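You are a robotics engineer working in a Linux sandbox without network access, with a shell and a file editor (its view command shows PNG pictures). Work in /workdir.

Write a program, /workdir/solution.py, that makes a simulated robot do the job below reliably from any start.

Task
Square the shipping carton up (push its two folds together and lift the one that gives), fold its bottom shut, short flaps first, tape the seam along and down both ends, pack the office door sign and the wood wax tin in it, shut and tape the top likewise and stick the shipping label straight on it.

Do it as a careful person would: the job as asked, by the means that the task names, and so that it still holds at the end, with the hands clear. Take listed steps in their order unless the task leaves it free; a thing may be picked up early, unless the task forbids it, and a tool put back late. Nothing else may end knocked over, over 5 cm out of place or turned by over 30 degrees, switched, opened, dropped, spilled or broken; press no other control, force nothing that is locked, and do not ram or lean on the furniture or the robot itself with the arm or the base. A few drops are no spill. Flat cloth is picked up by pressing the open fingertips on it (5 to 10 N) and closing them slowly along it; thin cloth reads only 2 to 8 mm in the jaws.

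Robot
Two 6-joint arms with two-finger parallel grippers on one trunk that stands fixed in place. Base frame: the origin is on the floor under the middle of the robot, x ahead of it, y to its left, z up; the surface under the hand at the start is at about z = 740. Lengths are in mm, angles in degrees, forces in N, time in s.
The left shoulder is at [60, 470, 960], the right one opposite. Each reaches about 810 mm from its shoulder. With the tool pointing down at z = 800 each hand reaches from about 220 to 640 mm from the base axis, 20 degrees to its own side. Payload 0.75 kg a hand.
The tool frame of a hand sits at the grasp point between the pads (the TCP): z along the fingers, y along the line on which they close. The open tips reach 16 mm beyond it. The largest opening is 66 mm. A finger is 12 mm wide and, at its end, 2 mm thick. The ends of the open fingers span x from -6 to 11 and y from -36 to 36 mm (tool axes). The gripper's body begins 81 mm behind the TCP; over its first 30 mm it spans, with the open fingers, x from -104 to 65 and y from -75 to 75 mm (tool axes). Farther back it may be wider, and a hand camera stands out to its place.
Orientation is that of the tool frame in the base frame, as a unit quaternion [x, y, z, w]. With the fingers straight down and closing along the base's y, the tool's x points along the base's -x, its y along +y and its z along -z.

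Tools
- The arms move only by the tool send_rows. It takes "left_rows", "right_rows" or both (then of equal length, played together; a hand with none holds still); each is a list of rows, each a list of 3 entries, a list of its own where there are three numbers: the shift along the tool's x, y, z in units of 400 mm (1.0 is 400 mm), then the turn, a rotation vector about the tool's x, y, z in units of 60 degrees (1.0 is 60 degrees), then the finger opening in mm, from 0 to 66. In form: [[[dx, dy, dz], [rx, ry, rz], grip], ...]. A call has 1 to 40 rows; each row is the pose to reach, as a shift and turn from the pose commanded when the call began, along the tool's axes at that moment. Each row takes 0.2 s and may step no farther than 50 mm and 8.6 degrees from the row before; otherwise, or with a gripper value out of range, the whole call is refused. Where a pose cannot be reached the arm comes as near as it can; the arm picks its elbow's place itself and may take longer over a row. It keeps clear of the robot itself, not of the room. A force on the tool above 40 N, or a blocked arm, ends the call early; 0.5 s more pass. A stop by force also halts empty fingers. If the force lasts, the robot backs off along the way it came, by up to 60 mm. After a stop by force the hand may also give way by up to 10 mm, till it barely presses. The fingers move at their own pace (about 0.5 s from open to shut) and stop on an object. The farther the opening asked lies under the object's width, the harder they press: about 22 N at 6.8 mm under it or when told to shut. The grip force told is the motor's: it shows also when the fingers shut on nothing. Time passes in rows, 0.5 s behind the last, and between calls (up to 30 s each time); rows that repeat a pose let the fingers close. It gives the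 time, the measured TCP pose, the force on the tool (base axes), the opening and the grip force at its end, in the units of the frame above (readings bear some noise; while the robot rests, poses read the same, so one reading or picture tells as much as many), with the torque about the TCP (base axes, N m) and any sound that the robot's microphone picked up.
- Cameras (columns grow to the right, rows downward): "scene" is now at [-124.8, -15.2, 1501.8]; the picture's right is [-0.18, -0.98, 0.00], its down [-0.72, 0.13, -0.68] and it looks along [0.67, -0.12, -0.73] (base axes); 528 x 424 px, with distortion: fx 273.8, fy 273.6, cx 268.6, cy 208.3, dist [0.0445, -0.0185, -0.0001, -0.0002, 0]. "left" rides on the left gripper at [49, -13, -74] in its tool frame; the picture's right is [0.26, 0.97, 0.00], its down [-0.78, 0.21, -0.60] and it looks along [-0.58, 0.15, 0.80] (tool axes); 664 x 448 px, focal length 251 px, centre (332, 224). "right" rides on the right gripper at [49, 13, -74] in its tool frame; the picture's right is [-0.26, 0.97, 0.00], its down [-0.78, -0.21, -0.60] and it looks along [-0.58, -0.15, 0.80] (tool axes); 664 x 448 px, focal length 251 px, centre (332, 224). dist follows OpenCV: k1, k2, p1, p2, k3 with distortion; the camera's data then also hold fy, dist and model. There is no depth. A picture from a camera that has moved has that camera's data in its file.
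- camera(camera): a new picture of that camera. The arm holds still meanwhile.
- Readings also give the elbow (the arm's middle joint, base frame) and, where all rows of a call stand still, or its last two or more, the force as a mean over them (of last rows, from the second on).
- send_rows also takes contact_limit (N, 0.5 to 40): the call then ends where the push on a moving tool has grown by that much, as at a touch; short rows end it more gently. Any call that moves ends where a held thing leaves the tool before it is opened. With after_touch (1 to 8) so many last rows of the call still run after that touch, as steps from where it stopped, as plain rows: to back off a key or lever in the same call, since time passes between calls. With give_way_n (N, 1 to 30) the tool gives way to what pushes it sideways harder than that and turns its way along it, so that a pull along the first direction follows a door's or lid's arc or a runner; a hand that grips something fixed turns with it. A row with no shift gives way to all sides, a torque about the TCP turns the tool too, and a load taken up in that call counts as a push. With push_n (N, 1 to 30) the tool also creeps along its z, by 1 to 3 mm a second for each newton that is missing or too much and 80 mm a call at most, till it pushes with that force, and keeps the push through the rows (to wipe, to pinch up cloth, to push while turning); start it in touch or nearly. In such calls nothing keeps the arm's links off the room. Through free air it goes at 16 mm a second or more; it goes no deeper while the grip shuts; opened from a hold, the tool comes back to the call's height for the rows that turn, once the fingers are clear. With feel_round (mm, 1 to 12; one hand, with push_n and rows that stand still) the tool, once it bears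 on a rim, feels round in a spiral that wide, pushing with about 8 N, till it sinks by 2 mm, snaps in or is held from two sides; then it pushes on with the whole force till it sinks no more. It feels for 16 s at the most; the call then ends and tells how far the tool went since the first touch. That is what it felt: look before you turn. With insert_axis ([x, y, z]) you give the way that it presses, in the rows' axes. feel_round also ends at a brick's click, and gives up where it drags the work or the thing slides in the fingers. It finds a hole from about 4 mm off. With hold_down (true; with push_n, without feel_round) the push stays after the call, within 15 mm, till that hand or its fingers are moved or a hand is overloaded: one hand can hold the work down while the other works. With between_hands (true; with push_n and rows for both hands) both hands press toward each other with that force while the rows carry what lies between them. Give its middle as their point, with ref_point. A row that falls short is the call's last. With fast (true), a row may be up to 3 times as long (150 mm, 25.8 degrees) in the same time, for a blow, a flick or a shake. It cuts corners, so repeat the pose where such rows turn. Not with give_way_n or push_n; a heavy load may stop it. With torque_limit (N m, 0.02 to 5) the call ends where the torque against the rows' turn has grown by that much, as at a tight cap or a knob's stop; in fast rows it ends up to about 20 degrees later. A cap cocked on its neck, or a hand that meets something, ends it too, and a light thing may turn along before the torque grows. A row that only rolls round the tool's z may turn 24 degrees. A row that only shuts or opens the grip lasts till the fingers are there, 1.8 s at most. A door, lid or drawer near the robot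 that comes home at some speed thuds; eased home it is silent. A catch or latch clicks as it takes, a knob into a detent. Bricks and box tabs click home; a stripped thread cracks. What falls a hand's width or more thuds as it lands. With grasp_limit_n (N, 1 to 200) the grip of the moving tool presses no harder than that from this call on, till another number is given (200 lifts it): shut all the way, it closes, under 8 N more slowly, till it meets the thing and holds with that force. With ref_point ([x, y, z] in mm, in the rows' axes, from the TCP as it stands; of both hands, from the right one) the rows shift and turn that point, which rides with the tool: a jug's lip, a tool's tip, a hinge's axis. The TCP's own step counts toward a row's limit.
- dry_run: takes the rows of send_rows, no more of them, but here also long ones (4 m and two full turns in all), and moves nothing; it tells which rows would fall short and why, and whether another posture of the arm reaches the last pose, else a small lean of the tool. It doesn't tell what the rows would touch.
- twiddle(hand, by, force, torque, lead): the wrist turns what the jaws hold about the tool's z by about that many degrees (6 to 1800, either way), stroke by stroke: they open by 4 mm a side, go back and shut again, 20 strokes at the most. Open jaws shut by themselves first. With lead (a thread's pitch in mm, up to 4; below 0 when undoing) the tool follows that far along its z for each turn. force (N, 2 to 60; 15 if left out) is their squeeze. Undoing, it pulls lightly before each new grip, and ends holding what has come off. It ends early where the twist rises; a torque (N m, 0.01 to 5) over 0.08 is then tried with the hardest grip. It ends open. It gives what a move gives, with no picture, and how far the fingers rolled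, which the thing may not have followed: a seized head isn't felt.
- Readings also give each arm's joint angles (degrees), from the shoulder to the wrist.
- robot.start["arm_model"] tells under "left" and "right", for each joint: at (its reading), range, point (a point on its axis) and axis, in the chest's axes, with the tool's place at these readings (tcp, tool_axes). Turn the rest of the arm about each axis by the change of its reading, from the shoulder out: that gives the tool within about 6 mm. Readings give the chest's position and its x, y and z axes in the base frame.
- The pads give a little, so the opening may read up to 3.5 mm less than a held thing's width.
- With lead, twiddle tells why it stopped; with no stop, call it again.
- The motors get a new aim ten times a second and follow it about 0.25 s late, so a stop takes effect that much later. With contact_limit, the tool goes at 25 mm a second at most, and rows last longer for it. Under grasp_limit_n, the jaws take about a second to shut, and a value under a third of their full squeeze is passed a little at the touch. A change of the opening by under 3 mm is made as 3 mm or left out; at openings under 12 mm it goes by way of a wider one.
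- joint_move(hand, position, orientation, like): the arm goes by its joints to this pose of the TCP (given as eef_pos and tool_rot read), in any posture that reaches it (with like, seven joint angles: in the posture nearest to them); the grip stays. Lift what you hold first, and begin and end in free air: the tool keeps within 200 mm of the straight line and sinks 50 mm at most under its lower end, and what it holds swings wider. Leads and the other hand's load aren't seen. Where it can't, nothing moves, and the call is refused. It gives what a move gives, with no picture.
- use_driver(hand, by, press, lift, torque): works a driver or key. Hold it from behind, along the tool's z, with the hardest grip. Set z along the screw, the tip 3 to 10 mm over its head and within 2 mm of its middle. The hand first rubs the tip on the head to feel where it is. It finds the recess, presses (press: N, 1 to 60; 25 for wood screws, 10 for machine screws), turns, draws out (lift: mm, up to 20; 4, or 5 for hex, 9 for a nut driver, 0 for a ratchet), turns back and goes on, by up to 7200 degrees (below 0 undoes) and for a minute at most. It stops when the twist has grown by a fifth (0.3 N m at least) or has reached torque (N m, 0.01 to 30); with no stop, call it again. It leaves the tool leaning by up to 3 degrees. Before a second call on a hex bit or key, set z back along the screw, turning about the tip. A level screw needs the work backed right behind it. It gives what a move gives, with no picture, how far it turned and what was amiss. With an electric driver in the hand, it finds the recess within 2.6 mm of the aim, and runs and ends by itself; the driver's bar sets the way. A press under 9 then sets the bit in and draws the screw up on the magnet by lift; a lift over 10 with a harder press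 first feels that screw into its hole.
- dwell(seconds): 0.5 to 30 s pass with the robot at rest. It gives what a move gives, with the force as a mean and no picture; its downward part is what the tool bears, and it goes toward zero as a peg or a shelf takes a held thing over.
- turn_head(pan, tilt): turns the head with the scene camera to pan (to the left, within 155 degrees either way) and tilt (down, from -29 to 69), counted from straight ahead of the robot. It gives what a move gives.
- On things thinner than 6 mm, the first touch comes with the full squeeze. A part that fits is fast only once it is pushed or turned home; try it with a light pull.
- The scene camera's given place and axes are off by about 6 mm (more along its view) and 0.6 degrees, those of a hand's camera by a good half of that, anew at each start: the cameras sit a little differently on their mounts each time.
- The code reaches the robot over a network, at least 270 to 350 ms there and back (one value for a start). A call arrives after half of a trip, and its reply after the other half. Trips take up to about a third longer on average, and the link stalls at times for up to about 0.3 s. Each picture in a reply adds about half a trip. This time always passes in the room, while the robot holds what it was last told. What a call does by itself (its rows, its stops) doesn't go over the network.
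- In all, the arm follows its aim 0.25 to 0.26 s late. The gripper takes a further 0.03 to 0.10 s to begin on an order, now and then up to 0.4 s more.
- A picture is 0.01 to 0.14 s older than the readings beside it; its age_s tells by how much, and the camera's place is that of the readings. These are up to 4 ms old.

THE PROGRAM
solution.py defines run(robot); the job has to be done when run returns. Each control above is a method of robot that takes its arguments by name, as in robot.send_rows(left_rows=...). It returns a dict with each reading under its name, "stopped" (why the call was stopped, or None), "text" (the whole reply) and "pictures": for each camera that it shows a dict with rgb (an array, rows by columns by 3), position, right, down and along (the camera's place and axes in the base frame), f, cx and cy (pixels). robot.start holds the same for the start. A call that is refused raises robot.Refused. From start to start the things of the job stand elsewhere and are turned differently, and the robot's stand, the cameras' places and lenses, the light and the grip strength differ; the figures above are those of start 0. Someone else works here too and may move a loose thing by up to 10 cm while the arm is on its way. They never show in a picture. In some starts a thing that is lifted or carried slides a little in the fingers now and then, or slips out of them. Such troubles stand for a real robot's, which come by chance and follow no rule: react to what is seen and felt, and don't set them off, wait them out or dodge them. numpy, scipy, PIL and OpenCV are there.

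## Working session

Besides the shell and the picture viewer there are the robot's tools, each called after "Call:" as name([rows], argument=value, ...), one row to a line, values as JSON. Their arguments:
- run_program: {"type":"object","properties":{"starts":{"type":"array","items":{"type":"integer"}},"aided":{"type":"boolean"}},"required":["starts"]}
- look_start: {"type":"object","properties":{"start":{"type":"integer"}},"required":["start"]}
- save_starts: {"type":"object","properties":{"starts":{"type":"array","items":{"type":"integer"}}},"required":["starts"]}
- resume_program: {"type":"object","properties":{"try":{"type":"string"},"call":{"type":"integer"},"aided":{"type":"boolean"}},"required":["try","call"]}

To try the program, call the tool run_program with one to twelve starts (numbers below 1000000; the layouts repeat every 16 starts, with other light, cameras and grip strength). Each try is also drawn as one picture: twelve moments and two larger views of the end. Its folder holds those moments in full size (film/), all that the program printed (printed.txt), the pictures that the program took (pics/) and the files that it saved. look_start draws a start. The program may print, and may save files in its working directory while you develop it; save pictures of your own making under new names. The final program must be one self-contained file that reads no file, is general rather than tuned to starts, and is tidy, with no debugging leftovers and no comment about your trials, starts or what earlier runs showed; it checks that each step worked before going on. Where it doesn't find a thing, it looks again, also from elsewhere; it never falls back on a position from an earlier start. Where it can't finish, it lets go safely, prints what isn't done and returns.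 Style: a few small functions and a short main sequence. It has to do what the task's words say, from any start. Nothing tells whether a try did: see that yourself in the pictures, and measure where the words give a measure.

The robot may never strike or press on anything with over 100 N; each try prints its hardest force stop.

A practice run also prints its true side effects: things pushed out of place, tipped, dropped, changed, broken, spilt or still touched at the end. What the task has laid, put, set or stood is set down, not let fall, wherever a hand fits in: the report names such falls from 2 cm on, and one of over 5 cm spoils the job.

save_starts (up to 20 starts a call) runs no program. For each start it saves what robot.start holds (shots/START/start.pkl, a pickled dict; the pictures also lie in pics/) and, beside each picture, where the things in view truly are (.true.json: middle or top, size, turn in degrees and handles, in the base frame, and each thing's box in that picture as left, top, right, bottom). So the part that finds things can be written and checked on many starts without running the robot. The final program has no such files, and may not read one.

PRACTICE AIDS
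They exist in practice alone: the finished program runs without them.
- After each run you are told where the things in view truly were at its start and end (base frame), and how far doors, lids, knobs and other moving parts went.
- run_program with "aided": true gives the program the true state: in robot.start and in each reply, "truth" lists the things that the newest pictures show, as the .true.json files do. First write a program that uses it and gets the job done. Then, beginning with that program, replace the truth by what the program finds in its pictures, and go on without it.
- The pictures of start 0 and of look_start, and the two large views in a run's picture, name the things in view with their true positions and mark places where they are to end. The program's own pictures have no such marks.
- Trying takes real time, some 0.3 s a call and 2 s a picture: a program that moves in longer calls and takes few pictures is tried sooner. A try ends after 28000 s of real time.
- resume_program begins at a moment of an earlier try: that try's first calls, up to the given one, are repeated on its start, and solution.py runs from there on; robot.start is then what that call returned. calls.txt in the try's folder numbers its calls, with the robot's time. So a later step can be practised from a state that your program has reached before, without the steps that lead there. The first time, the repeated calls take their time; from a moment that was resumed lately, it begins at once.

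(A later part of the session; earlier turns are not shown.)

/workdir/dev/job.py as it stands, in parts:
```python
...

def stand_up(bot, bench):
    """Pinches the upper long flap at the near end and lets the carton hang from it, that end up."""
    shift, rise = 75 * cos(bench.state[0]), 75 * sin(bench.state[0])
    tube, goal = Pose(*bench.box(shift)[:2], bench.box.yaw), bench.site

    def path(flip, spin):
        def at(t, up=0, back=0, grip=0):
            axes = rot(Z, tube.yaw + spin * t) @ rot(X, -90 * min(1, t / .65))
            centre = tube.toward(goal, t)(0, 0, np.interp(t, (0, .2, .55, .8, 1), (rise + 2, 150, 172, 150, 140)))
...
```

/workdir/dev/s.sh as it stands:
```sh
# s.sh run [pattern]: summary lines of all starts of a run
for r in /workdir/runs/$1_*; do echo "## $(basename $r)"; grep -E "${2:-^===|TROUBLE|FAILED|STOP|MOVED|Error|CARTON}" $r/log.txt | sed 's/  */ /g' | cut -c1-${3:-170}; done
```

Call:
run_program(starts=[0,2,3,6,8,10,13,15], aided=true)

```text
start 0: the program ran to its end; ended at 731 s after 283 calls; force stops 7, the hardest at 55 N; side effects: none; picture: runs/064_start0/film.png
truly, at the start (base frame, mm): office door sign middle [359.0, 60.0, 752.0], turned -93.0 degrees; shipping carton inside top [462.0, -139.0, 818.0], turned -120.0 degrees; wood wax tin middle [353.0, 209.0, 753.0], turned -148.0 degrees; shipping label middle [562.0, 62.0, 815.0], turned -76.0 degrees; shipping carton back bottom flap middle [349.0, -246.0, 751.0], turned to 0.0 degrees (shut 90.0, open 0.0); shipping carton back wall middle [425.0, -291.0, 751.0], turned to 178.0 degrees (shut 90.0, open 0.0); shipping carton front bottom flap middle [424.0, -117.0, 742.0], turned to 0.0 degrees (shut 90.0, open 0.0); shipping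 carton left bottom flap middle [445.0, -88.0, 748.0], turned to 0.0 degrees (shut 90.0, open 0.0); shipping carton back top flap middle [502.0, -336.0, 751.0], turned to 0.0 degrees (shut 90.0, open 0.0); shipping carton left wall middle [519.0, -131.0, 748.0], turned to 2.0 degrees (shut 90.0, open 0.0); label feeder middle [587.0, 68.0, 777.0], turned -76.0 degrees; shipping carton front top flap middle [578.0, -206.0, 742.0], turned to 0.0 degrees (shut 90.0, open 0.0); shipping carton left top flap middle [592.0, -174.0, 748.0], turned to 0.0 degrees (shut 90.0, open 0.0); red tape gun middle [443.0, -514.0, 769.0], turned 5.0 degrees; leaflet middle [779.0, -286.0, 873.0], turned -99.0 degrees
truly, at the end (base frame, mm): shipping carton middle [390.0, -25.0, 866.0], turned 141.0 degrees; office door sign middle [300.0, 284.0, 752.0], turned 1.0 degrees; shipping carton inside top [342.0, -85.0, 911.0], turned 141.0 degrees; wood wax tin middle [384.0, 332.0, 753.0], turned -108.0 degrees; shipping label middle [562.0, 62.0, 815.0], turned -76.0 degrees; shipping carton back bottom flap middle [289.0, -142.0, 955.0], turned to -1.4 degrees (shut 90.0, open 0.0); red tape gun middle [443.0, -514.0, 769.0], turned 5.0 degrees; shipping carton left bottom flap middle [426.0, -154.0, 951.0], turned to 0.2 degrees (shut 90.0, open 0.0); shipping carton back wall middle [289.0, -141.0, 866.0], turned to 92.1 degrees (shut 90.0, open 0.0); shipping carton left wall middle [426.0, -154.0, 866.0], turned to 87.9 degrees (shut 90.0, open 0.0)
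truly, parts that move: shipping carton back bottom flap turns from 90 (shut) to 0 (open) degrees: 0 at the start, -5.1 to 2.9 on the way, -1.4 at the end; shipping carton back wall turns from 90 (shut) to 0 (open) degrees: 178 at the start, 45 to 178 on the way, 92.1 at the end; shipping carton front bottom flap turns from 90 (shut) to 0 (open) degrees: 0 at the start, -7.9 to 1.2 on the way, -1.5 at the end; shipping carton left bottom flap turns from 90 (shut) to 0 (open) degrees: 0 at the start, -1.3 to 1.6 on the way, 0.2 at the end; shipping carton back top flap turns from 90 (shut) to 0 (open) degrees: 0 at the start, 0 to 1.9 on the way, 0.4 at the end; shipping carton left wall turns from 90 (shut) to 0 (open) degrees: 2 at the start, 2 to 135 on the way, 87.9 at the end; shipping carton front top flap turns from 90 (shut) to 0 (open) degrees: 0 at the start, 0 to 1.6 on the way, 1.5 at the end; shipping carton left top flap turns from 90 (shut) to 0 (open) degrees: 0 at the start, 0 to 0.2 on the way, 0 at the end
Trouble: the carton does not stand up
step 5 731s

start 2: the program ran to its end; ended at 395 s after 177 calls; force stops 2, the hardest at 40 N; side effects: none; picture: runs/064_start2/film.png
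truly, at the start (base frame, mm): shipping carton middle [355.0, -152.0, 742.0], turned -75.0 degrees; office door sign middle [345.0, 70.0, 752.0], turned -141.0 degrees; shipping carton inside top [312.0, -164.0, 818.0], turned -75.0 degrees; wood wax tin middle [294.0, 224.0, 753.0], turned -170.0 degrees; shipping label middle [480.0, 108.0, 815.0], turned -103.0 degrees; shipping carton back top flap middle [479.0, -273.0, 751.0], turned to 0.0 degrees (shut 90.0, open 0.0); shipping carton back wall middle [394.0, -297.0, 751.0], turned to 178.0 degrees (shut 90.0, open 0.0); shipping carton front top flap middle [440.0, -129.0, 742.0], turned to 0.0 degrees (shut 90.0, open 0.0); shipping carton back bottom flap middle [308.0, -320.0, 751.0], turned to 0.0 degrees (shut 90.0, open 0.0); shipping carton left top flap middle [427.0, -96.0, 748.0], turned to 0.0 degrees (shut 90.0, open 0.0); shipping carton left wall middle [345.0, -118.0, 748.0], turned to 2.0 degrees (shut 90.0, open 0.0); label feeder middle [506.0, 102.0, 777.0], turned -103.0 degrees; shipping carton front bottom flap middle [269.0, -175.0, 742.0], turned to 0.0 degrees (shut 90.0, open 0.0); shipping carton left bottom flap middle [263.0, -140.0, 748.0], turned to 0.0 degrees (shut 90.0, open 0.0); leaflet middle [715.0, -195.0, 873.0], turned -96.0 degrees; red tape gun middle [450.0, -567.0, 769.0], turned 7.0 degrees
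truly, at the end (base frame, mm): shipping carton middle [304.0, -253.0, 742.0], turned -87.0 degrees; office door sign middle [296.0, 279.0, 752.0], turned 0.0 degrees; shipping carton inside top [260.0, -255.0, 818.0], turned -87.0 degrees; wood wax tin middle [377.0, 328.0, 753.0], turned -98.0 degrees; shipping label middle [480.0, 108.0, 815.0], turned -103.0 degrees; shipping carton back bottom flap middle [218.0, -316.0, 883.0], turned to 0.0 degrees (shut 90.0, open 0.0); shipping carton back wall middle [307.0, -312.0, 883.0], turned to 113.6 degrees (shut 90.0, open 0.0); shipping carton right bottom flap middle [226.0, -398.0, 812.0], turned to 0.1 degrees (shut 90.0, open 0.0); shipping carton right wall middle [310.0, -394.0, 812.0], turned to 66.4 degrees (shut 90.0, open 0.0); shipping carton back top flap middle [396.0, -308.0, 883.0], turned to 0.1 degrees (shut 90.0, open 0.0); shipping carton right top flap middle [395.0, -390.0, 812.0], turned to -0.0 degrees (shut 90.0, open 0.0); red tape gun middle [450.0, -567.0, 769.0], turned 7.0 degrees; shipping carton front bottom flap middle [215.0, -256.0, 742.0], turned to 0.8 degrees (shut 90.0, open 0.0); shipping carton left bottom flap middle [216.0, -175.0, 813.0], turned to 0.0 degrees (shut 90.0, open 0.0); shipping carton left wall middle [300.0, -171.0, 813.0], turned to 66.4 degrees (shut 90.0, open 0.0); shipping carton front top flap middle [393.0, -249.0, 742.0], turned to 0.4 degrees (shut 90.0, open 0.0)
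truly, parts that move: shipping carton back top flap turns from 90 (shut) to 0 (open) degrees: 0 at the start, 0 to 0.1 on the way, 0.1 at the end; shipping carton back wall turns from 90 (shut) to 0 (open) degrees: 178 at the start, 49.5 to 178 on the way, 113.6 at the end; shipping carton front top flap turns from 90 (shut) to 0 (open) degrees: 0 at the start, 0 to 0.4 on the way, 0.4 at the end; shipping carton back bottom flap turns from 90 (shut) to 0 (open) degrees: 0 at the start, 0 to 0 on the way, 0 at the end; shipping carton left top flap turns from 90 (shut) to 0 (open) degrees: 0 at the start, 0 to 0 on the way, 0 at the end; shipping carton left wall turns from 90 (shut) to 0 (open) degrees: 2 at the start, 2 to 130.5 on the way, 66.4 at the end; shipping carton front bottom flap turns from 90 (shut) to 0 (open) degrees: 0 at the start, 0 to 0.8 on the way, 0.8 at the end; shipping carton left bottom flap turns from 90 (shut) to 0 (open) degrees: 0 at the start, 0 to 0 on the way, 0 at the end
Trouble: the flap was missed
Trouble: the flap was missed
Trouble: the flap was missed
Trouble: the flap was missed
FAILED at open the carton
step 3 394s

start 3: the program ran to its end; ended at 338 s after 140 calls; force stops 1, the hardest at 43 N; side effects: none; picture: runs/064_start3/film.png
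truly, at the start (base frame, mm): shipping carton middle [494.0, -210.0, 742.0], turned -81.0 degrees; office door sign middle [368.0, 7.0, 752.0], turned 87.0 degrees; shipping carton inside top [450.0, -217.0, 818.0], turned -81.0 degrees; wood wax tin middle [475.0, -27.0, 753.0], turned -56.0 degrees; shipping label middle [505.0, 170.0, 815.0], turned -102.0 degrees; shipping carton front bottom flap middle [406.0, -224.0, 742.0], turned to 0.0 degrees (shut 90.0, open 0.0); shipping carton left bottom flap middle [404.0, -189.0, 748.0], turned to 0.0 degrees (shut 90.0, open 0.0); shipping carton back bottom flap middle [430.0, -372.0, 751.0], turned to 0.0 degrees (shut 90.0, open 0.0); shipping carton left wall middle [488.0, -175.0, 748.0], turned to 2.0 degrees (shut 90.0, open 0.0); shipping carton back wall middle [518.0, -358.0, 751.0], turned to 178.0 degrees (shut 90.0, open 0.0); label feeder middle [530.0, 164.0, 777.0], turned -102.0 degrees; shipping carton left top flap middle [572.0, -161.0, 748.0], turned to 0.0 degrees (shut 90.0, open 0.0); shipping carton front top flap middle [581.0, -195.0, 742.0], turned to 0.0 degrees (shut 90.0, open 0.0); shipping carton back top flap middle [605.0, -343.0, 751.0], turned to 0.0 degrees (shut 90.0, open 0.0); red tape gun middle [492.0, -563.0, 769.0], turned 14.0 degrees
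truly, at the end (base frame, mm): shipping carton middle [401.0, -34.0, 866.0], turned 141.0 degrees; office door sign middle [392.0, 314.0, 752.0], turned 179.0 degrees; shipping carton inside top [352.0, -94.0, 911.0], turned 141.0 degrees; wood wax tin middle [532.0, 316.0, 753.0], turned -6.0 degrees; shipping label middle [505.0, 170.0, 815.0], turned -102.0 degrees; shipping carton back bottom flap middle [296.0, -152.0, 955.0], turned to -6.5 degrees (shut 90.0, open 0.0); shipping carton back wall middle [299.0, -149.0, 866.0], turned to 92.6 degrees (shut 90.0, open 0.0); shipping carton left bottom flap middle [436.0, -162.0, 951.0], turned to 0.5 degrees (shut 90.0, open 0.0); red tape gun middle [492.0, -563.0, 769.0], turned 14.0 degrees; shipping carton left wall middle [436.0, -163.0, 866.0], turned to 87.4 degrees (shut 90.0, open 0.0)
truly, parts that move: shipping carton front bottom flap turns from 90 (shut) to 0 (open) degrees: 0 at the start, -7.2 to 0.5 on the way, -3 at the end; shipping carton left bottom flap turns from 90 (shut) to 0 (open) degrees: 0 at the start, -0.5 to 2.1 on the way, 0.5 at the end; shipping carton back bottom flap turns from 90 (shut) to 0 (open) degrees: 0 at the start, -13.4 to 0.2 on the way, -6.5 at the end; shipping carton left wall turns from 90 (shut) to 0 (open) degrees: 2 at the start, 2 to 135 on the way, 87.4 at the end; shipping carton back wall turns from 90 (shut) to 0 (open) degrees: 178 at the start, 45 to 178 on the way, 92.6 at the end; shipping carton left top flap turns from 90 (shut) to 0 (open) degrees: 0 at the start, -0.2 to 0 on the way, -0.2 at the end; shipping carton front top flap turns from 90 (shut) to 0 (open) degrees: 0 at the start, 0 to 1.9 on the way, 1.5 at the end; shipping carton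 back top flap turns from 90 (shut) to 0 (open) degrees: 0 at the start, 0 to 1.6 on the way, 0.4 at the end
step 5 337s

start 6: the program ran to its end; ended at 357 s after 148 calls; force stops 0; side effects: none; picture: runs/064_start6/film.png
truly, at the start (base frame, mm): office door sign middle [460.0, -29.0, 752.0], turned -26.0 degrees; shipping carton inside top [504.0, -234.0, 818.0], turned -108.0 degrees; wood wax tin middle [385.0, 156.0, 753.0], turned 91.0 degrees; shipping label middle [550.0, 151.0, 815.0], turned -115.0 degrees; shipping carton back bottom flap middle [415.0, -363.0, 751.0], turned to 0.0 degrees (shut 90.0, open 0.0); shipping carton back wall middle [500.0, -391.0, 751.0], turned to 178.0 degrees (shut 90.0, open 0.0); shipping carton front bottom flap middle [462.0, -221.0, 742.0], turned to 0.0 degrees (shut 90.0, open 0.0); label feeder middle [574.0, 140.0, 777.0], turned -115.0 degrees; shipping carton left bottom flap middle [476.0, -189.0, 748.0], turned to 0.0 degrees (shut 90.0, open 0.0); shipping carton left wall middle [557.0, -215.0, 748.0], turned to 2.0 degrees (shut 90.0, open 0.0); shipping carton back top flap middle [585.0, -418.0, 751.0], turned to 0.0 degrees (shut 90.0, open 0.0); shipping carton front top flap middle [631.0, -276.0, 742.0], turned to 0.0 degrees (shut 90.0, open 0.0); shipping carton left top flap middle [638.0, -241.0, 748.0], turned to 0.0 degrees (shut 90.0, open 0.0); red tape gun middle [534.0, -641.0, 769.0], turned 24.0 degrees
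truly, at the end (base frame, mm): shipping carton middle [449.0, -37.0, 866.0], turned 140.0 degrees; office door sign middle [569.0, 302.0, 752.0], turned 0.0 degrees; shipping carton inside top [400.0, -96.0, 911.0], turned 140.0 degrees; wood wax tin middle [400.0, 299.0, 753.0], turned 135.0 degrees; shipping label middle [550.0, 151.0, 815.0], turned -115.0 degrees; shipping carton back bottom flap middle [349.0, -155.0, 955.0], turned to -1.4 degrees (shut 90.0, open 0.0); shipping carton back wall middle [350.0, -154.0, 866.0], turned to 90.8 degrees (shut 90.0, open 0.0); shipping carton left bottom flap middle [486.0, -167.0, 951.0], turned to -0.9 degrees (shut 90.0, open 0.0)
truly, parts that move: shipping carton back bottom flap turns from 90 (shut) to 0 (open) degrees: 0 at the start, -13.2 to 0 on the way, -1.4 at the end; shipping carton back wall turns from 90 (shut) to 0 (open) degrees: 178 at the start, 45 to 178 on the way, 90.8 at the end; shipping carton front bottom flap turns from 90 (shut) to 0 (open) degrees: 0 at the start, -8.8 to 0.4 on the way, -1.4 at the end; shipping carton left bottom flap turns from 90 (shut) to 0 (open) degrees: 0 at the start, -1.6 to 4.6 on the way, -0.9 at the end; shipping carton left wall turns from 90 (shut) to 0 (open) degrees: 2 at the start, 2 to 135 on the way, 89.2 at the end; shipping carton back top flap turns from 90 (shut) to 0 (open) degrees: 0 at the start, -0.2 to 0.1 on the way, -0 at the end; shipping carton front top flap turns from 90 (shut) to 0 (open) degrees: 0 at the start, 0 to 3.4 on the way, 1.3 at the end; shipping carton left top flap turns from 90 (shut) to 0 (open) degrees: 0 at the start, -0.3 to 0 on the way, -0.3 at the end
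Trouble: the carton has been moved
step 5 356s

start 8: the program ran to its end; ended at 585 s after 269 calls; force stops 3, the hardest at 43 N; side effects: none; picture: runs/064_start8/film.png
truly, at the start (base frame, mm): shipping carton middle [401.0, -87.0, 742.0], turned -72.0 degrees; office door sign middle [406.0, 142.0, 752.0], turned -7.0 degrees; shipping carton inside top [358.0, -101.0, 818.0], turned -72.0 degrees; wood wax tin middle [423.0, 258.0, 753.0], turned -49.0 degrees; shipping label middle [599.0, 179.0, 815.0], turned -117.0 degrees; shipping carton left bottom flap middle [309.0, -80.0, 748.0], turned to 0.0 degrees (shut 90.0, open 0.0); shipping carton front bottom flap middle [316.0, -115.0, 742.0], turned to 0.0 degrees (shut 90.0, open 0.0); shipping carton left wall middle [390.0, -54.0, 748.0], turned to 2.0 degrees (shut 90.0, open 0.0); shipping carton left top flap middle [470.0, -27.0, 748.0], turned to 0.0 degrees (shut 90.0, open 0.0); shipping carton back bottom flap middle [363.0, -257.0, 751.0], turned to 0.0 degrees (shut 90.0, open 0.0); shipping carton front top flap middle [485.0, -59.0, 742.0], turned to 0.0 degrees (shut 90.0, open 0.0); shipping carton back wall middle [448.0, -229.0, 751.0], turned to 178.0 degrees (shut 90.0, open 0.0); label feeder middle [622.0, 167.0, 777.0], turned -117.0 degrees; shipping carton back top flap middle [532.0, -202.0, 751.0], turned to 0.0 degrees (shut 90.0, open 0.0)
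truly, at the end (base frame, mm): shipping carton middle [357.0, -78.0, 742.0], turned -86.0 degrees; office door sign middle [503.0, 323.0, 752.0], turned 0.0 degrees; shipping carton inside top [312.0, -81.0, 818.0], turned -86.0 degrees; wood wax tin middle [343.0, 312.0, 753.0], turned -19.0 degrees; shipping label middle [599.0, 179.0, 815.0], turned -117.0 degrees; shipping carton right bottom flap middle [285.0, -268.0, 744.0], turned to 0.0 degrees (shut 90.0, open 0.0); shipping carton back bottom flap middle [279.0, -233.0, 751.0], turned to 0.0 degrees (shut 90.0, open 0.0); shipping carton right wall middle [370.0, -262.0, 744.0], turned to 2.0 degrees (shut 90.0, open 0.0); red tape gun middle [507.0, -455.0, 769.0], turned -4.0 degrees; shipping carton back wall middle [367.0, -227.0, 751.0], turned to 178.0 degrees (shut 90.0, open 0.0)
truly, parts that move: shipping carton left bottom flap turns from 90 (shut) to 0 (open) degrees: 0 at the start, 0 to 0 on the way, 0 at the end; shipping carton front bottom flap turns from 90 (shut) to 0 (open) degrees: 0 at the start, 0 to 0.2 on the way, 0.2 at the end; shipping carton left wall turns from 90 (shut) to 0 (open) degrees: 2 at the start, 2 to 2 on the way, 2 at the end; shipping carton left top flap turns from 90 (shut) to 0 (open) degrees: 0 at the start, 0 to 0 on the way, 0 at the end; shipping carton back bottom flap turns from 90 (shut) to 0 (open) degrees: 0 at the start, 0 to 0 on the way, 0 at the end; shipping carton front top flap turns from 90 (shut) to 0 (open) degrees: 0 at the start, 0 to 0.1 on the way, 0.1 at the end; shipping carton back wall turns from 90 (shut) to 0 (open) degrees: 178 at the start, 178 to 178 on the way, 178 at the end; shipping carton back top flap turns from 90 (shut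) to 0 (open) degrees: 0 at the start, 0 to 0 on the way, 0 at the end
Trouble: stopped in row 5 (right hand): the force on the tool passed its limit at 43 N (the readings are from after the stop); the commanded pose is now the measured one
Trouble: stopped in row 3 (right hand): the force on the tool passed its limit at 42 N (the readings are from after the stop); the commanded pose is now the measured one
Trouble: stopped in row 5 (right hand): the force on the tool passed its limit at 43 N (the readings are from after the stop); the commanded pose is now the measured one
Trouble: the carton does not stand up
FAILED at open the carton
step 3 585s

start 10: the program ran to its end; ended at 570 s after 233 calls; force stops 2, the hardest at 45 N; side effects: none; picture: runs/064_start10/film.png
truly, at the start (base frame, mm): office door sign middle [439.0, 135.0, 752.0], turned -179.0 degrees; shipping carton inside top [466.0, -121.0, 818.0], turned -128.0 degrees; wood wax tin middle [360.0, 17.0, 753.0], turned 102.0 degrees; shipping label middle [595.0, 135.0, 815.0], turned -126.0 degrees; shipping carton back bottom flap middle [338.0, -211.0, 751.0], turned to 0.0 degrees (shut 90.0, open 0.0); shipping carton back wall middle [408.0, -266.0, 751.0], turned to 178.0 degrees (shut 90.0, open 0.0); shipping carton front bottom flap middle [431.0, -93.0, 742.0], turned to 0.0 degrees (shut 90.0, open 0.0); shipping carton left bottom flap middle [456.0, -68.0, 748.0], turned to 0.0 degrees (shut 90.0, open 0.0); shipping carton back top flap middle [478.0, -321.0, 751.0], turned to 0.0 degrees (shut 90.0, open 0.0); shipping carton left wall middle [523.0, -121.0, 748.0], turned to 2.0 degrees (shut 90.0, open 0.0); shipping carton front top flap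 middle [571.0, -203.0, 742.0], turned to 0.0 degrees (shut 90.0, open 0.0); shipping carton left top flap middle [589.0, -173.0, 748.0], turned to 0.0 degrees (shut 90.0, open 0.0); label feeder middle [616.0, 120.0, 777.0], turned -126.0 degrees
truly, at the end (base frame, mm): shipping carton middle [403.0, -34.0, 866.0], turned 140.0 degrees; office door sign middle [392.0, 321.0, 752.0], turned 180.0 degrees; shipping carton inside top [354.0, -93.0, 911.0], turned 140.0 degrees; wood wax tin middle [531.0, 274.0, 753.0], turned 157.0 degrees; shipping label middle [595.0, 135.0, 815.0], turned -126.0 degrees; shipping carton back bottom flap middle [300.0, -154.0, 955.0], turned to -6.4 degrees (shut 90.0, open 0.0); shipping carton back wall middle [302.0, -151.0, 866.0], turned to 91.2 degrees (shut 90.0, open 0.0); shipping carton left bottom flap middle [439.0, -164.0, 951.0], turned to -0.1 degrees (shut 90.0, open 0.0); shipping carton left wall middle [439.0, -164.0, 866.0], turned to 88.8 degrees (shut 90.0, open 0.0); red tape gun middle [525.0, -544.0, 769.0], turned 17.0 degrees
truly, parts that move: shipping carton back bottom flap turns from 90 (shut) to 0 (open) degrees: 0 at the start, -14.6 to 0.1 on the way, -6.4 at the end; shipping carton back wall turns from 90 (shut) to 0 (open) degrees: 178 at the start, 45 to 178 on the way, 91.2 at the end; shipping carton front bottom flap turns from 90 (shut) to 0 (open) degrees: 0 at the start, -8.2 to 0.5 on the way, -2 at the end; shipping carton left bottom flap turns from 90 (shut) to 0 (open) degrees: 0 at the start, -2.2 to 1.5 on the way, -0.1 at the end; shipping carton back top flap turns from 90 (shut) to 0 (open) degrees: 0 at the start, 0 to 0.2 on the way, 0.2 at the end; shipping carton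 left wall turns from 90 (shut) to 0 (open) degrees: 2 at the start, 2 to 135 on the way, 88.8 at the end; shipping carton front top flap turns from 90 (shut) to 0 (open) degrees: 0 at the start, 0 to 4.2 on the way, 1.3 at the end; shipping carton left top flap turns from 90 (shut) to 0 (open) degrees: 0 at the start, -0.7 to 0 on the way, -0.7 at the end
Trouble: the carton does not stand up
step 5 570s

start 13: the program ran to its end; ended at 323 s after 139 calls; force stops 0; side effects: none; picture: runs/064_start13/film.png
truly, at the start (base frame, mm): shipping carton middle [469.0, -147.0, 742.0], turned -75.0 degrees; office door sign middle [474.0, 88.0, 752.0], turned 19.0 degrees; shipping carton inside top [426.0, -158.0, 818.0], turned -75.0 degrees; wood wax tin middle [444.0, 184.0, 753.0], turned 113.0 degrees; shipping label middle [640.0, 133.0, 815.0], turned -108.0 degrees; shipping carton left bottom flap middle [378.0, -135.0, 748.0], turned to 0.0 degrees (shut 90.0, open 0.0); shipping carton front bottom flap middle [383.0, -170.0, 742.0], turned to 0.0 degrees (shut 90.0, open 0.0); shipping carton left wall middle [460.0, -113.0, 748.0], turned to 2.0 degrees (shut 90.0, open 0.0); shipping carton back bottom flap middle [421.0, -315.0, 751.0], turned to 0.0 degrees (shut 90.0, open 0.0); shipping carton left top flap middle [542.0, -92.0, 748.0], turned to 0.0 degrees (shut 90.0, open 0.0); shipping carton front top flap middle [555.0, -125.0, 742.0], turned to 0.0 degrees (shut 90.0, open 0.0); shipping carton back wall middle [507.0, -292.0, 751.0], turned to 178.0 degrees (shut 90.0, open 0.0); shipping carton back top flap middle [593.0, -270.0, 751.0], turned to 0.0 degrees (shut 90.0, open 0.0)
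truly, at the end (base frame, mm): shipping carton middle [455.0, -34.0, 866.0], turned 142.0 degrees; office door sign middle [560.0, 321.0, 752.0], turned 1.0 degrees; shipping carton inside top [407.0, -94.0, 911.0], turned 142.0 degrees; wood wax tin middle [398.0, 319.0, 753.0], turned 150.0 degrees; shipping label middle [640.0, 133.0, 815.0], turned -108.0 degrees; shipping carton back bottom flap middle [354.0, -151.0, 955.0], turned to -1.5 degrees (shut 90.0, open 0.0); shipping carton back wall middle [354.0, -150.0, 866.0], turned to 92.6 degrees (shut 90.0, open 0.0); shipping carton left bottom flap middle [492.0, -162.0, 951.0], turned to -0.3 degrees (shut 90.0, open 0.0)
truly, parts that move: shipping carton left bottom flap turns from 90 (shut) to 0 (open) degrees: 0 at the start, -2.5 to 0.6 on the way, -0.3 at the end; shipping carton front bottom flap turns from 90 (shut) to 0 (open) degrees: 0 at the start, -10.2 to 1.2 on the way, -1.4 at the end; shipping carton left wall turns from 90 (shut) to 0 (open) degrees: 2 at the start, 2 to 135 on the way, 87.4 at the end; shipping carton back bottom flap turns from 90 (shut) to 0 (open) degrees: 0 at the start, -7.6 to 3.8 on the way, -1.5 at the end; shipping carton left top flap turns from 90 (shut) to 0 (open) degrees: 0 at the start, 0 to 0 on the way, 0 at the end; shipping carton front top flap turns from 90 (shut) to 0 (open) degrees: 0 at the start, 0 to 1.4 on the way, 1.3 at the end; shipping carton back wall turns from 90 (shut) to 0 (open) degrees: 178 at the start, 45 to 178 on the way, 92.6 at the end; shipping carton back top flap turns from 90 (shut) to 0 (open) degrees: 0 at the start, 0 to 2.3 on the way, 1.4 at the end
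step 5 322s

start 15: the program ran to its end; ended at 528 s after 244 calls; force stops 3, the hardest at 43 N; side effects: none; picture: runs/064_start15/film.png
truly, at the start (base frame, mm): shipping carton middle [342.0, -142.0, 742.0], turned -80.0 degrees; office door sign middle [339.0, 63.0, 752.0], turned -7.0 degrees; shipping carton inside top [299.0, -150.0, 818.0], turned -80.0 degrees; wood wax tin middle [290.0, 171.0, 753.0], turned -168.0 degrees; shipping label middle [505.0, 130.0, 815.0], turned -102.0 degrees; shipping carton left wall middle [336.0, -108.0, 748.0], turned to 2.0 degrees (shut 90.0, open 0.0); shipping carton front top flap middle [430.0, -127.0, 742.0], turned to 0.0 degrees (shut 90.0, open 0.0); shipping carton left top flap middle [420.0, -93.0, 748.0], turned to 0.0 degrees (shut 90.0, open 0.0); shipping carton back wall middle [368.0, -290.0, 751.0], turned to 178.0 degrees (shut 90.0, open 0.0); shipping carton back top flap middle [456.0, -275.0, 751.0], turned to 0.0 degrees (shut 90.0, open 0.0); shipping carton front bottom flap middle [255.0, -158.0, 742.0], turned to 0.0 degrees (shut 90.0, open 0.0); shipping carton left bottom flap middle [253.0, -122.0, 748.0], turned to 0.0 degrees (shut 90.0, open 0.0); shipping carton back bottom flap middle [281.0, -305.0, 751.0], turned to 0.0 degrees (shut 90.0, open 0.0); label feeder middle [531.0, 125.0, 777.0], turned -102.0 degrees; leaflet middle [730.0, -264.0, 873.0], turned -83.0 degrees
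truly, at the end (base frame, mm): shipping carton middle [390.0, -34.0, 866.0], turned 141.0 degrees; office door sign middle [315.0, 265.0, 752.0], turned -6.0 degrees; shipping carton inside top [341.0, -94.0, 911.0], turned 141.0 degrees; wood wax tin middle [395.0, 317.0, 753.0], turned -100.0 degrees; shipping label middle [505.0, 130.0, 815.0], turned -102.0 degrees; red tape gun middle [377.0, -593.0, 769.0], turned 18.0 degrees; shipping carton back bottom flap middle [289.0, -151.0, 955.0], turned to -1.5 degrees (shut 90.0, open 0.0); shipping carton left bottom flap middle [425.0, -162.0, 951.0], turned to 1.3 degrees (shut 90.0, open 0.0); shipping carton back wall middle [289.0, -150.0, 866.0], turned to 91.8 degrees (shut 90.0, open 0.0); shipping carton left wall middle [426.0, -163.0, 866.0], turned to 88.2 degrees (shut 90.0, open 0.0)
truly, parts that move: shipping carton left wall turns from 90 (shut) to 0 (open) degrees: 2 at the start, 2 to 135 on the way, 88.2 at the end; shipping carton front top flap turns from 90 (shut) to 0 (open) degrees: 0 at the start, 0 to 1.4 on the way, 1 at the end; shipping carton left top flap turns from 90 (shut) to 0 (open) degrees: 0 at the start, 0 to 0 on the way, 0 at the end; shipping carton back wall turns from 90 (shut) to 0 (open) degrees: 178 at the start, 45 to 178 on the way, 91.8 at the end; shipping carton back top flap turns from 90 (shut) to 0 (open) degrees: 0 at the start, 0 to 0.7 on the way, 0.3 at the end; shipping carton front bottom flap turns from 90 (shut) to 0 (open) degrees: 0 at the start, -8.2 to 1.3 on the way, -1.5 at the end; shipping carton left bottom flap turns from 90 (shut) to 0 (open) degrees: 0 at the start, -0.5 to 1.9 on the way, 1.3 at the end; shipping carton back bottom flap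 turns from 90 (shut) to 0 (open) degrees: 0 at the start, -11 to 0 on the way, -1.5 at the end
Trouble: stopped in row 5 (right hand): the force on the tool passed its limit at 43 N (the readings are from after the stop); the commanded pose is now the measured one
Trouble: stopped in row 6 (right hand): the force on the tool passed its limit at 42 N (the readings are from after the stop); the commanded pose is now the measured one
Trouble: the carton does not stand up
step 5 527s
```

```bash
cd /workdir; for s in 0 8 10 15 2; do echo "## $s"; grep -E "TROUBLE|MOVED|CARTON" runs/064_start$s/log.txt | sed 's/  */ /g; s/CARTON //; s/\[[0-9 ]*\] err/err/; s/ C\[.*t[0-9]*//' | cut -c1-70 | paste -sd'|' | cut -c1-900; done; grep -h "square_up\|touch_table" runs/064_start0/log.txt | head -24 | cut -c1-150
```

```text
## 0
 lying 0.93 [495 -171 -121 1] [93 77 58 48 45 50 48 49] | lying 0.70 [331 -35 -95 2] [70 59 57 40 10 26 26 25] | lying 0.88 [329 -44 -94 2] [88 76 66 57 55 47 44 47] | lying 0.88 [328 -55 -93 3] [88 76 67 57 55 48 45 48] | lying 0.88 [329 -33 -91 3] [88 77 67 58 55 49 47 49] | lying 0.87 [324 -41 -88 2] [87 77 67 58 56 49 46 49] | lying 0.89 [327 -53 -87 2] [89 78 68 59 57 51 49 52] | lying 0.88 [337 -35 -85 3] [88 79 70 62 59 53 53 56] |*** TROUBLE the carton does not stand up| lying 0.89 [338 -48 -83 2] [89 78 69 61 58 51 51 53] | lying 0.89 [342 -36 -85 2] [89 79 70 62 59 52 51 53] | lying 0.76 [327 112 -83 2] [76 70 65 60 57 47 46 46] lw=2| lying 0.82 [335 -26 -84 2] [82 79 67 58 48 24 23 25] | lying 0.86 [324 -89 -72 73] err [-6 -6 -1]| inverted 0.81 [355 -87 -41 72 -2 1 3 -1] err [-4 -6 -1] lw=73| inverted 0.84 [355 -87 -41 73 -2 1 3 -1] err [-4 -6 -1] lw=73| inverted 0.82 [334 -89
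## 8
 lying 0.90 [405 -91 -72 2] err [4 -4 0]| lying 0.86 [368 -85 -86 3] err [2 -3 0]| lying 0.86 [365 -85 -86 3] err [2 -4 -1]|*** TROUBLE stopped in row 5 (right hand): the force on the tool passe| lying 0.86 [366 -83 -86 3] err [2 -3 0]| lying 0.86 [365 -83 -86 3] err [2 -4 -1]| lying 0.86 [363 -84 -85 3] err [2 -4 0]| lying 0.87 [363 -83 -85 3] err [3 -4 0]| lying 0.87 [362 -83 -85 3] err [2 -4 0]| lying 0.87 [361 -83 -85 3] err [3 -4 0]|*** TROUBLE stopped in row 3 (right hand): the force on the tool passe| lying 0.86 [362 -81 -86 3] err [3 -4 -1]| lying 0.86 [361 -82 -86 3] err [2 -4 -1]| lying 0.87 [361 -81 -86 3] err [2 -3 -1]| lying 0.87 [360 -82 -86 3] err [2 -4 -1]| lying 0.87 [360 -81 -86 3] err [2 -4 0]| lying 0.87 [360 -81 -86 3] err [2 -4 0]| lying 0.87 [360 -80 -86 3] err [2 -3 0]|*** TROUBLE stopped in row 5 (right hand): the force on the tool passe| lying 0.87 [361 -79 -86 
## 10
 lying 0.90 [506 -147 -128 2] [90 74 58 51 47 20 19 19] | lying 0.86 [411 -80 -106 2] [86 79 68 61 39 11 10 10] | lying 0.85 [397 -77 -102 3] [85 83 74 62 59 36 31 36] | lying 0.85 [388 -75 -98 3] [85 83 73 61 58 40 36 39] | lying 0.84 [382 -74 -96 3] [84 82 72 62 57 43 39 43] | lying 0.86 [379 -74 -95 3] [86 82 72 61 57 44 41 44] | lying 0.86 [376 -74 -95 3] [86 82 71 61 57 44 41 44] | lying 0.86 [374 -75 -94 3] [86 82 71 61 57 45 42 45] |*** TROUBLE the carton does not stand up| lying 0.85 [375 -72 -93 3] [85 82 72 62 57 46 44 46] | lying 0.85 [373 -74 -92 3] [85 81 71 61 57 46 43 45] | lying 0.85 [372 -72 -91 3] [85 81 71 62 57 47 44 47] | lying 0.86 [371 -72 -90 3] [86 82 71 62 57 47 44 47] | lying 0.86 [372 -81 -89 3] [86 83 71 63 59 48 46 48] | lying 0.85 [333 -137 -71 71] err [5 1 0]| inverted 0.72 [366 -90 -41 73 -4 2 1 -1] err [5 3 0] Bbf=-4 lbf=1 lw=| inverted 0.82 [366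 -90 -41
## 15
 lying 0.91 [338 -139 -80 2] err [-5 4 0]| lying 0.88 [319 -117 -79 2] err [-5 4 0]|*** TROUBLE stopped in row 5 (right hand): the force on the tool passe| lying 0.88 [319 -116 -79 2] err [-4 4 0]| lying 0.88 [316 -117 -79 2] err [-5 3 -1]| lying 0.87 [315 -115 -78 2] err [-5 3 0]| lying 0.87 [315 -114 -78 2] err [-4 3 0]|*** TROUBLE stopped in row 6 (right hand): the force on the tool passe| lying 0.87 [315 -113 -78 2] err [-5 3 0]| lying 0.87 [314 -114 -78 2] err [-5 4 0]| lying 0.87 [313 -113 -79 2] err [-5 4 0]| lying 0.86 [315 -113 -80 2] err [-5 4 0]| lying 0.87 [315 -112 -81 2] err [-6 4 0]| lying 0.87 [315 -111 -81 2] err [-5 4 0]| lying 0.87 [314 -112 -81 2] err [-5 4 0]| lying 0.86 [315 -110 -82 2] err [-5 4 0]|*** TROUBLE the carton does not stand up| lying 0.87 [314 -111 -82 2] err [-5 5 0]| lying 0.87 [316 -110 -82 2] err [-6 4 0]| lying 0.84 [331 -110 -82 73] err [-4 3 0]| 
## 2
 lying 0.92 [360 -154 -75 2] err [5 -2 0]| lying 0.83 [324 -196 -93 2] err [4 -2 0]| lying 0.85 [309 -255 -87 66] err [4 -2 0] lw=66|*** TROUBLE the flap was missed| lying 0.84 [310 -255 -88 66] err [5 -2 -1] lw=66|*** TROUBLE the flap was missed| lying 0.84 [309 -255 -88 66] err [4 -2 -1] lw=66|*** TROUBLE the flap was missed| lying 0.84 [309 -255 -88 66] err [4 -2 -1] lw=66|*** TROUBLE the flap was missed
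#94 195s square_up L[316 110 838] e[-2 7 -6] F[-2 3 1] w0 R[276 -325 841] e[-5 0 -3] F[-3 -2 1] w14  lw=2
#96 197s square_up L[319 106 777] e[1 3 -2] F[1 -1 2] w0 R[280 -323 777] e[-1 2 -1] F[0 0 1] w14  lw=2
#97 199s touch_table L[317 106 753] e[0 3 -1] F[1 -2 1] w0 STOP row 2 (left hand): the force on the tool changed by as much lw=2
#98 201s touch_table R[277 -324 759] e[-4 1 0] F[0 0 4] w13 STOP row 2 (right hand): the force on the tool changed by as muc lw=2
#99 203s square_up L[317 97 754] e[0 0 -1] F[0 -1 -2] w0 R[278 -313 759] e[0 0 0] F[2 1 -2] w13 STOP row 6 (right hand): the force on the tool passed 
#100 206s square_up R[278 -319 786] e[0 -6 -1] F[3 1 -2] w14  lw=2
#101 209s square_up R[278 -292 814] e[-3 -9 -5] F[0 0 -3] w14  lw=2
#102 213s square_up L[317 82 757] e[1 -2 4] F[0 -1 0] w0 R[286 -222 885] e[-1 -9 -6] F[-2 -1 -1] w14  lw=2
#103 217s square_up R[291 -169 899] e[-1 -11 -5] F[-2 -2 0] w14  lw=2
#104 219s square_up R[294 -161 872] e[3 -3 -32] F[0 0 2] w14  lw=2
#105 225s square_up L[327 283 966] e[-6 0 -6] F[1 0 -2] w0  lw=2
#106 230s square_up R[301 -71 830] e[1 -8 -40] F[-2 -4 2] w14  lw=2
#107 238s square_up R[279 -249 939] e[-5 -4 -42] F[0 1 -3] w14  lw=2
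#112 250s square_up L[309 101 838] e[-4 7 -5] F[-2 3 1] w0 R[279 -334 839] e[-5 0 -5] F[-2 0 2] w14  lw=2
#114 252s square_up L[313 97 775] e[-1 3 -4] F[0 1 1] w0 R[283 -333 779] e[-1 1 1] F[2 2 2] w14  lw=2
#115 253s square_up L[314 95 776] e[0 0 -2] F[1 -1 1] w0  lw=2
#116 255s touch_table L[313 95 754] e[-1 0 3] F[1 -1 2] w0 STOP row 2 (left hand): the force on the tool changed by as much lw=2
#117 257s touch_table R[281 -333 759] e[-2 1 0] F[0 -1 4] w13 STOP row 2 (right hand): the force on the tool changed by as muc lw=2
#118 260s square_up L[316 83 754] e[1 -4 3] F[0 -1 0] w0 R[280 -317 759] e[0 0 -1] F[0 2 1] w14 STOP row 9 (right hand): the force on the tool passed 
#119 262s square_up R[281 -318 784] e[1 -2 -4] F[2 0 -3] w14  lw=2
#120 266s square_up R[276 -291 814] e[-6 -4 -5] F[-1 0 -3] w14  lw=2
#121 270s square_up L[315 71 756] e[3 -5 7] F[0 -1 2] w0 R[283 -222 885] e[-3 -5 -8] F[0 0 -2] w14  lw=2
#122 273s square_up R[288 -169 900] e[-3 -7 -5] F[-2 -3 1] w14  lw=2
#123 275s square_up R[291 -161 871] e[1 1 -33] F[1 1 1] w14  lw=2
```

```bash
cd /workdir; g(){ grep -h "$2" runs/064_start$1/log.txt | sed 's/  */ /g; s/ square_up//; s/ touch_table//; s/STOP row \([0-9]*\).*passed/STOP40@\1/; s/STOP.*muc[h]*/touch/; s/ C\[.*t[0-9]*//; s/ [Bfl][bt]f=[-0-9]*//g; s/ w0//; s/^#[0-9]* [0-9]*s//' | sed -n "$3" | cut -c1-110; }; for s in 3 6 13 2; do echo "## $s"; g $s "touch_table" 1,2p;  g $s "square_up.*R\[" '3,5p'; done; echo drag 8; g 8 drag 1,12p; echo drag 10; g 10 drag 1,8p
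```

```text
## 3
 L[304 22 751] e[-3 0 5] F[1 0 -1] touch lw=2
 R[326 -406 759] e[-3 1 -1] F[0 0 4] w14 touch lw=2
 L[312 9 751] e[3 -2 5] F[-2 5 8] R[332 -384 760] e[1 0 0] F[0 -1 2] w13 STOP40@13 its limit lw=3
 R[331 -385 784] e[0 -1 -3] F[2 0 -3] w14 lw=3
 R[334 -369 816] e[4 -15 -4] F[2 -10 -1] w13 lw=24
## 6
 L[382 -40 753] e[-3 2 6] F[-2 1 2] touch lw=2
 R[363 -471 759] e[-3 0 0] F[0 1 4] w13 touch lw=2
 L[395 -57 752] e[12 18 9] F[-8 22 11] R[373 -448 758] e[4 -34 0] F[-6 -23 12] w13 lw=2
 R[377 -446 783] e[8 -32 -4] F[3 -20 0] w12 lw=12
 R[374 -436 814] e[-1 -18 -5] F[-2 -12 -1] w13 lw=24
## 13
 L[382 28 753] e[-1 1 5] F[2 -2 1] touch lw=2
 R[502 -386 759] e[-1 -1 3] F[0 0 1] w14 touch lw=2
 L[382 28 772] e[-2 2 -6] F[0 0 1] R[502 -385 774] e[-2 0 -4] F[1 0 -1] w14 lw=2
 L[395 10 753] e[3 14 8] F[-11 21 16] R[499 -370 760] e[12 -40 4] F[5 -14 4] w13 lw=2
 R[499 -368 782] e[12 -38 -1] F[7 -12 -2] w12 lw=10
## 2
 L[308 -59 754] e[1 -1 9] F[1 0 0] touch lw=2
 R[281 -485 759] e[-2 2 0] F[2 -1 0] w14 touch lw=2
 L[312 -73 753] e[0 -9 8] F[-2 5 6] R[292 -467 759] e[1 0 0] F[1 -1 4] w12 STOP40@13 its limit lw=2
 R[292 -468 783] e[1 -1 -4] F[2 -1 -3] w14 lw=2
 R[296 -449 816] e[2 -13 -3] F[-1 -11 1] w13 lw=25
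drag 8
 drag R[423 -168 828] e[-5 -6 -8] F[-4 -3 0] w66 lw=2
 drag R[425 -166 770] e[5 4 18] F[-6 -7 32] w65 lw=2
 drag R[379 -162 770] e[34 -4 19] F[14 0 26] w66 lw=2
 drag R[358 -162 818] e[-5 -7 -18] F[0 -1 -1] w66 lw=2
 drag R[370 -166 828] e[-4 -6 -8] F[-3 -2 1] w66 lw=2
 drag R[371 -164 770] e[5 3 16] F[-4 -8 33] w64 lw=2
 drag R[366 -163 770] e[20 -7 17] F[0 -12 34] w64 lw=2
 drag R[358 -163 819] e[-6 -9 -17] F[0 0 -2] w66 lw=2
 drag R[366 -166 828] e[-5 -6 -8] F[-2 -2 1] w66 lw=2
 drag R[367 -163 770] e[3 4 15] F[-7 -8 32] w65 lw=2
 drag R[364 -161 771] e[0 0 -1] F[0 0 4] w66 STOP40@5 its limit lw=2
 drag R[367 -165 828] e[-5 -7 -8] F[-2 -2 0] w66 lw=2
drag 10
 drag R[457 -213 825] e[-4 -7 -11] F[-4 -4 1] w66 lw=2
 drag R[459 -210 770] e[7 2 18] F[-7 -6 28] w64 lw=2
 drag R[395 -156 770] e[37 -11 18] F[9 -6 25] w66 lw=2
 drag R[371 -153 817] e[-6 -8 -19] F[-1 0 -2] w66 lw=2
 drag R[389 -159 828] e[-2 -7 -8] F[-3 -3 0] w66 lw=2
 drag R[389 -156 770] e[6 3 16] F[-7 -8 27] w65 lw=2
 drag R[384 -151 770] e[26 -6 18] F[5 -3 28] w66 lw=2
 drag R[372 -154 817] e[-5 -9 -19] F[-1 0 -3] w66 lw=2
```

```bash
cd /workdir; g(){ grep -h "$2" runs/064_start$1/log.txt | sed 's/  */ /g; s/ square_up//; s/ stand_up//; s/STOP row \([0-9]*\).*passed/STOP40@\1/; s/STOP.*muc[h]*/touch/; s/ C\[.*t[0-9]*//; s/ [Bfl][bt]f=[-0-9]*//g; s/ w0//; s/ [0-9]*s / /' | sed -n "$3" | cut -c1-130; }; g 2 "square_up\|stand_up\|  !" '9,24p'; echo; g 6 "CARTON\|TROUBLE" 1,9p; for s in 3 13; do g $s "CARTON" 1,9p; done; for s in 0 2 3 6 8 10 13 15; do grep -h "SIGHT" runs/064_start$s/log.txt | grep -v scene | sed 's/  */ /g; s/SIGHT //; s/ left//; s/ \[[-0-9 ]*\] err//' | paste -sd'|'; done; grep -h MOVED runs/064*/log.txt
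```

```text
#99 R[305 -316 905] e[4 -4 2] F[-4 -7 12] w14 lw=91
#100 L[332 129 970] e[-1 -10 6] F[2 -3 -1] lw=91
#101 R[309 -217 869] e[2 0 -1] F[-1 -1 4] w14 lw=130
#102 R[293 -396 973] e[-3 3 -9] F[0 0 -2] w14 lw=66
#107 R[196 -431 1040] e[0 0 -1] F[0 0 2] w60 lw=66
#108 R[160 -371 1011] e[-1 1 -1] F[1 1 1] w60 lw=66
#109 R[132 -324 988] e[-1 0 0] F[-1 1 1] w60 lw=66
 ! right hand out of reach, approached as far as the arm can: row 2 (row 2: the arm would meet the robot's body; short by 28.0 mm 
#111 R[137 -321 962] e[-14 2 56] F[-2 0 3] w60 lw=66
 ! right hand out of reach, approached as far as the arm can: row 1 (row 1: the arm would meet the robot's body; short by 13.0 mm 
#112 R[137 -321 961] e[-14 1 56] F[-1 0 2] w60 lw=66
 ! right hand out of reach, approached as far as the arm can: row 1 (row 1: the arm would meet the robot's body; short by 14.0 mm 
#113 R[137 -321 961] e[-14 1 56] F[0 0 1] w60 lw=66
 ! right hand out of reach, approached as far as the arm can: row 1 (row 1: the arm would meet the robot's body; short by 9.0 mm a
#114 R[137 -321 961] e[-59 -1 77] F[0 1 1] w60 lw=66
#115 R[139 -324 967] e[-57 -4 75] F[0 0 -1] lw=66

 CARTON lying 0.93 [543 -249 -108 1] [93 75 55 47 44 30 30 29] err [-3 -2 0]
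 CARTON lying 0.82 [404 -180 -92 2] [82 67 61 43 20 15 15 15] err [-6 1 0]
 CARTON lying 0.87 [399 -235 -91 69] [79 74 76 87 82 78 81 76] err [-5 0 0]
 CARTON inverted 0.59 [433 -87 -62 73 0 -1 12 4] [38 36 41 47 57 59 54 47] err [28 3 -21]
 CARTON lying 0.72 [512 -102 -21 -1] [72 69 65 60 63 68 67 70] err [107 -12 20]
*** TROUBLE the carton has been moved
 CARTON inverted 0.73 [443 -16 -5 66 -2 0 0 0] [69 64 59 55 55 73 68 69]
 CARTON inverted 0.57 [438 -18 -34 52 10 15 -3 0] [57 50 47]
 CARTON inverted 0.85 [445 -17 -5 67 -2 1 0 0] [85 77 76]
 CARTON lying 0.92 [496 -207 -81 2] [92 75 55 45 44 31 35 38] err [2 3 0]
 CARTON lying 0.75 [339 -113 -87 3] [75 62 46 30 17 19 20 21] err [-2 3 0]
 CARTON lying 0.86 [327 -176 -72 71] [77 77 77 86 82 72 76 72] err [2 2 1]
 CARTON inverted 0.66 [375 -95 -42 74 -5 1 0 0] [52 55 58 59 63 66 62 58] err [2 3 0] lw=75
 CARTON inverted 0.79 [374 -95 -42 74 -4 1 0 0] [79 72 68] err [2 3 0] lw=75
 CARTON inverted 0.80 [352 -89 -39 87 -7 1 -3 0] [70 80 69] err [2 2 0] lw=87
 CARTON lying 0.89 [472 -148 -76 2] [89 75 62 60 59 57 59 57] err [3 -2 -1]
 CARTON lying 0.87 [446 -97 -74 2] [87 76 63 61 57 47 49 48] err [2 -2 -1]
 CARTON lying 0.81 [462 -178 -72 76] [76 75 76 81 80 77 77 77] err [3 -1 0]
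 CARTON inverted 0.71 [427 -84 -39 72 -4 0 2 1] [62 64 63 62 68 71 68 65] err [5 0 -1]
 CARTON inverted 0.80 [427 -84 -39 72 -3 0 2 1] [80 73 70] err [5 -1 -1]
 CARTON inverted 0.80 [410 -94 -38 88 -3 0 -1 -1] [74 80 77] err [6 -2 0]
 wax tin 0.92 [-1.7 -5.7 -0. ]| door sign 0.85 [-5.2 -5.3 -0.4]
 wax tin 0.91 [ 8.6 2.1 -0. ]| door sign 0.84 [ 5.8 -1.4 -0.6]
 door sign 0.83 [-0.7 1.7 1.1]| wax tin 0.90 [1. 2.8 0. ]
 wax tin 0.88 [-6.4 0.2 0. ]| door sign 0.80 [-3.2 -2.5 -0.5]
 wax tin 0.95 [ 7.6 -3.8 0. ]| door sign 0.79 [ 9.2 -3.4 0.3]
 door sign 0.71 [4.1 0.8 0.6]| wax tin 0.90 [4. 1.5 0. ]
 wax tin 0.88 [ 4.7 -0.3 0. ]| door sign 0.73 [ 2.6 -1.3 -0.6]
 wax tin 0.87 [-9.7 5.7 -0. ]| door sign 0.75 [-9.5 2.1 0.2]
```

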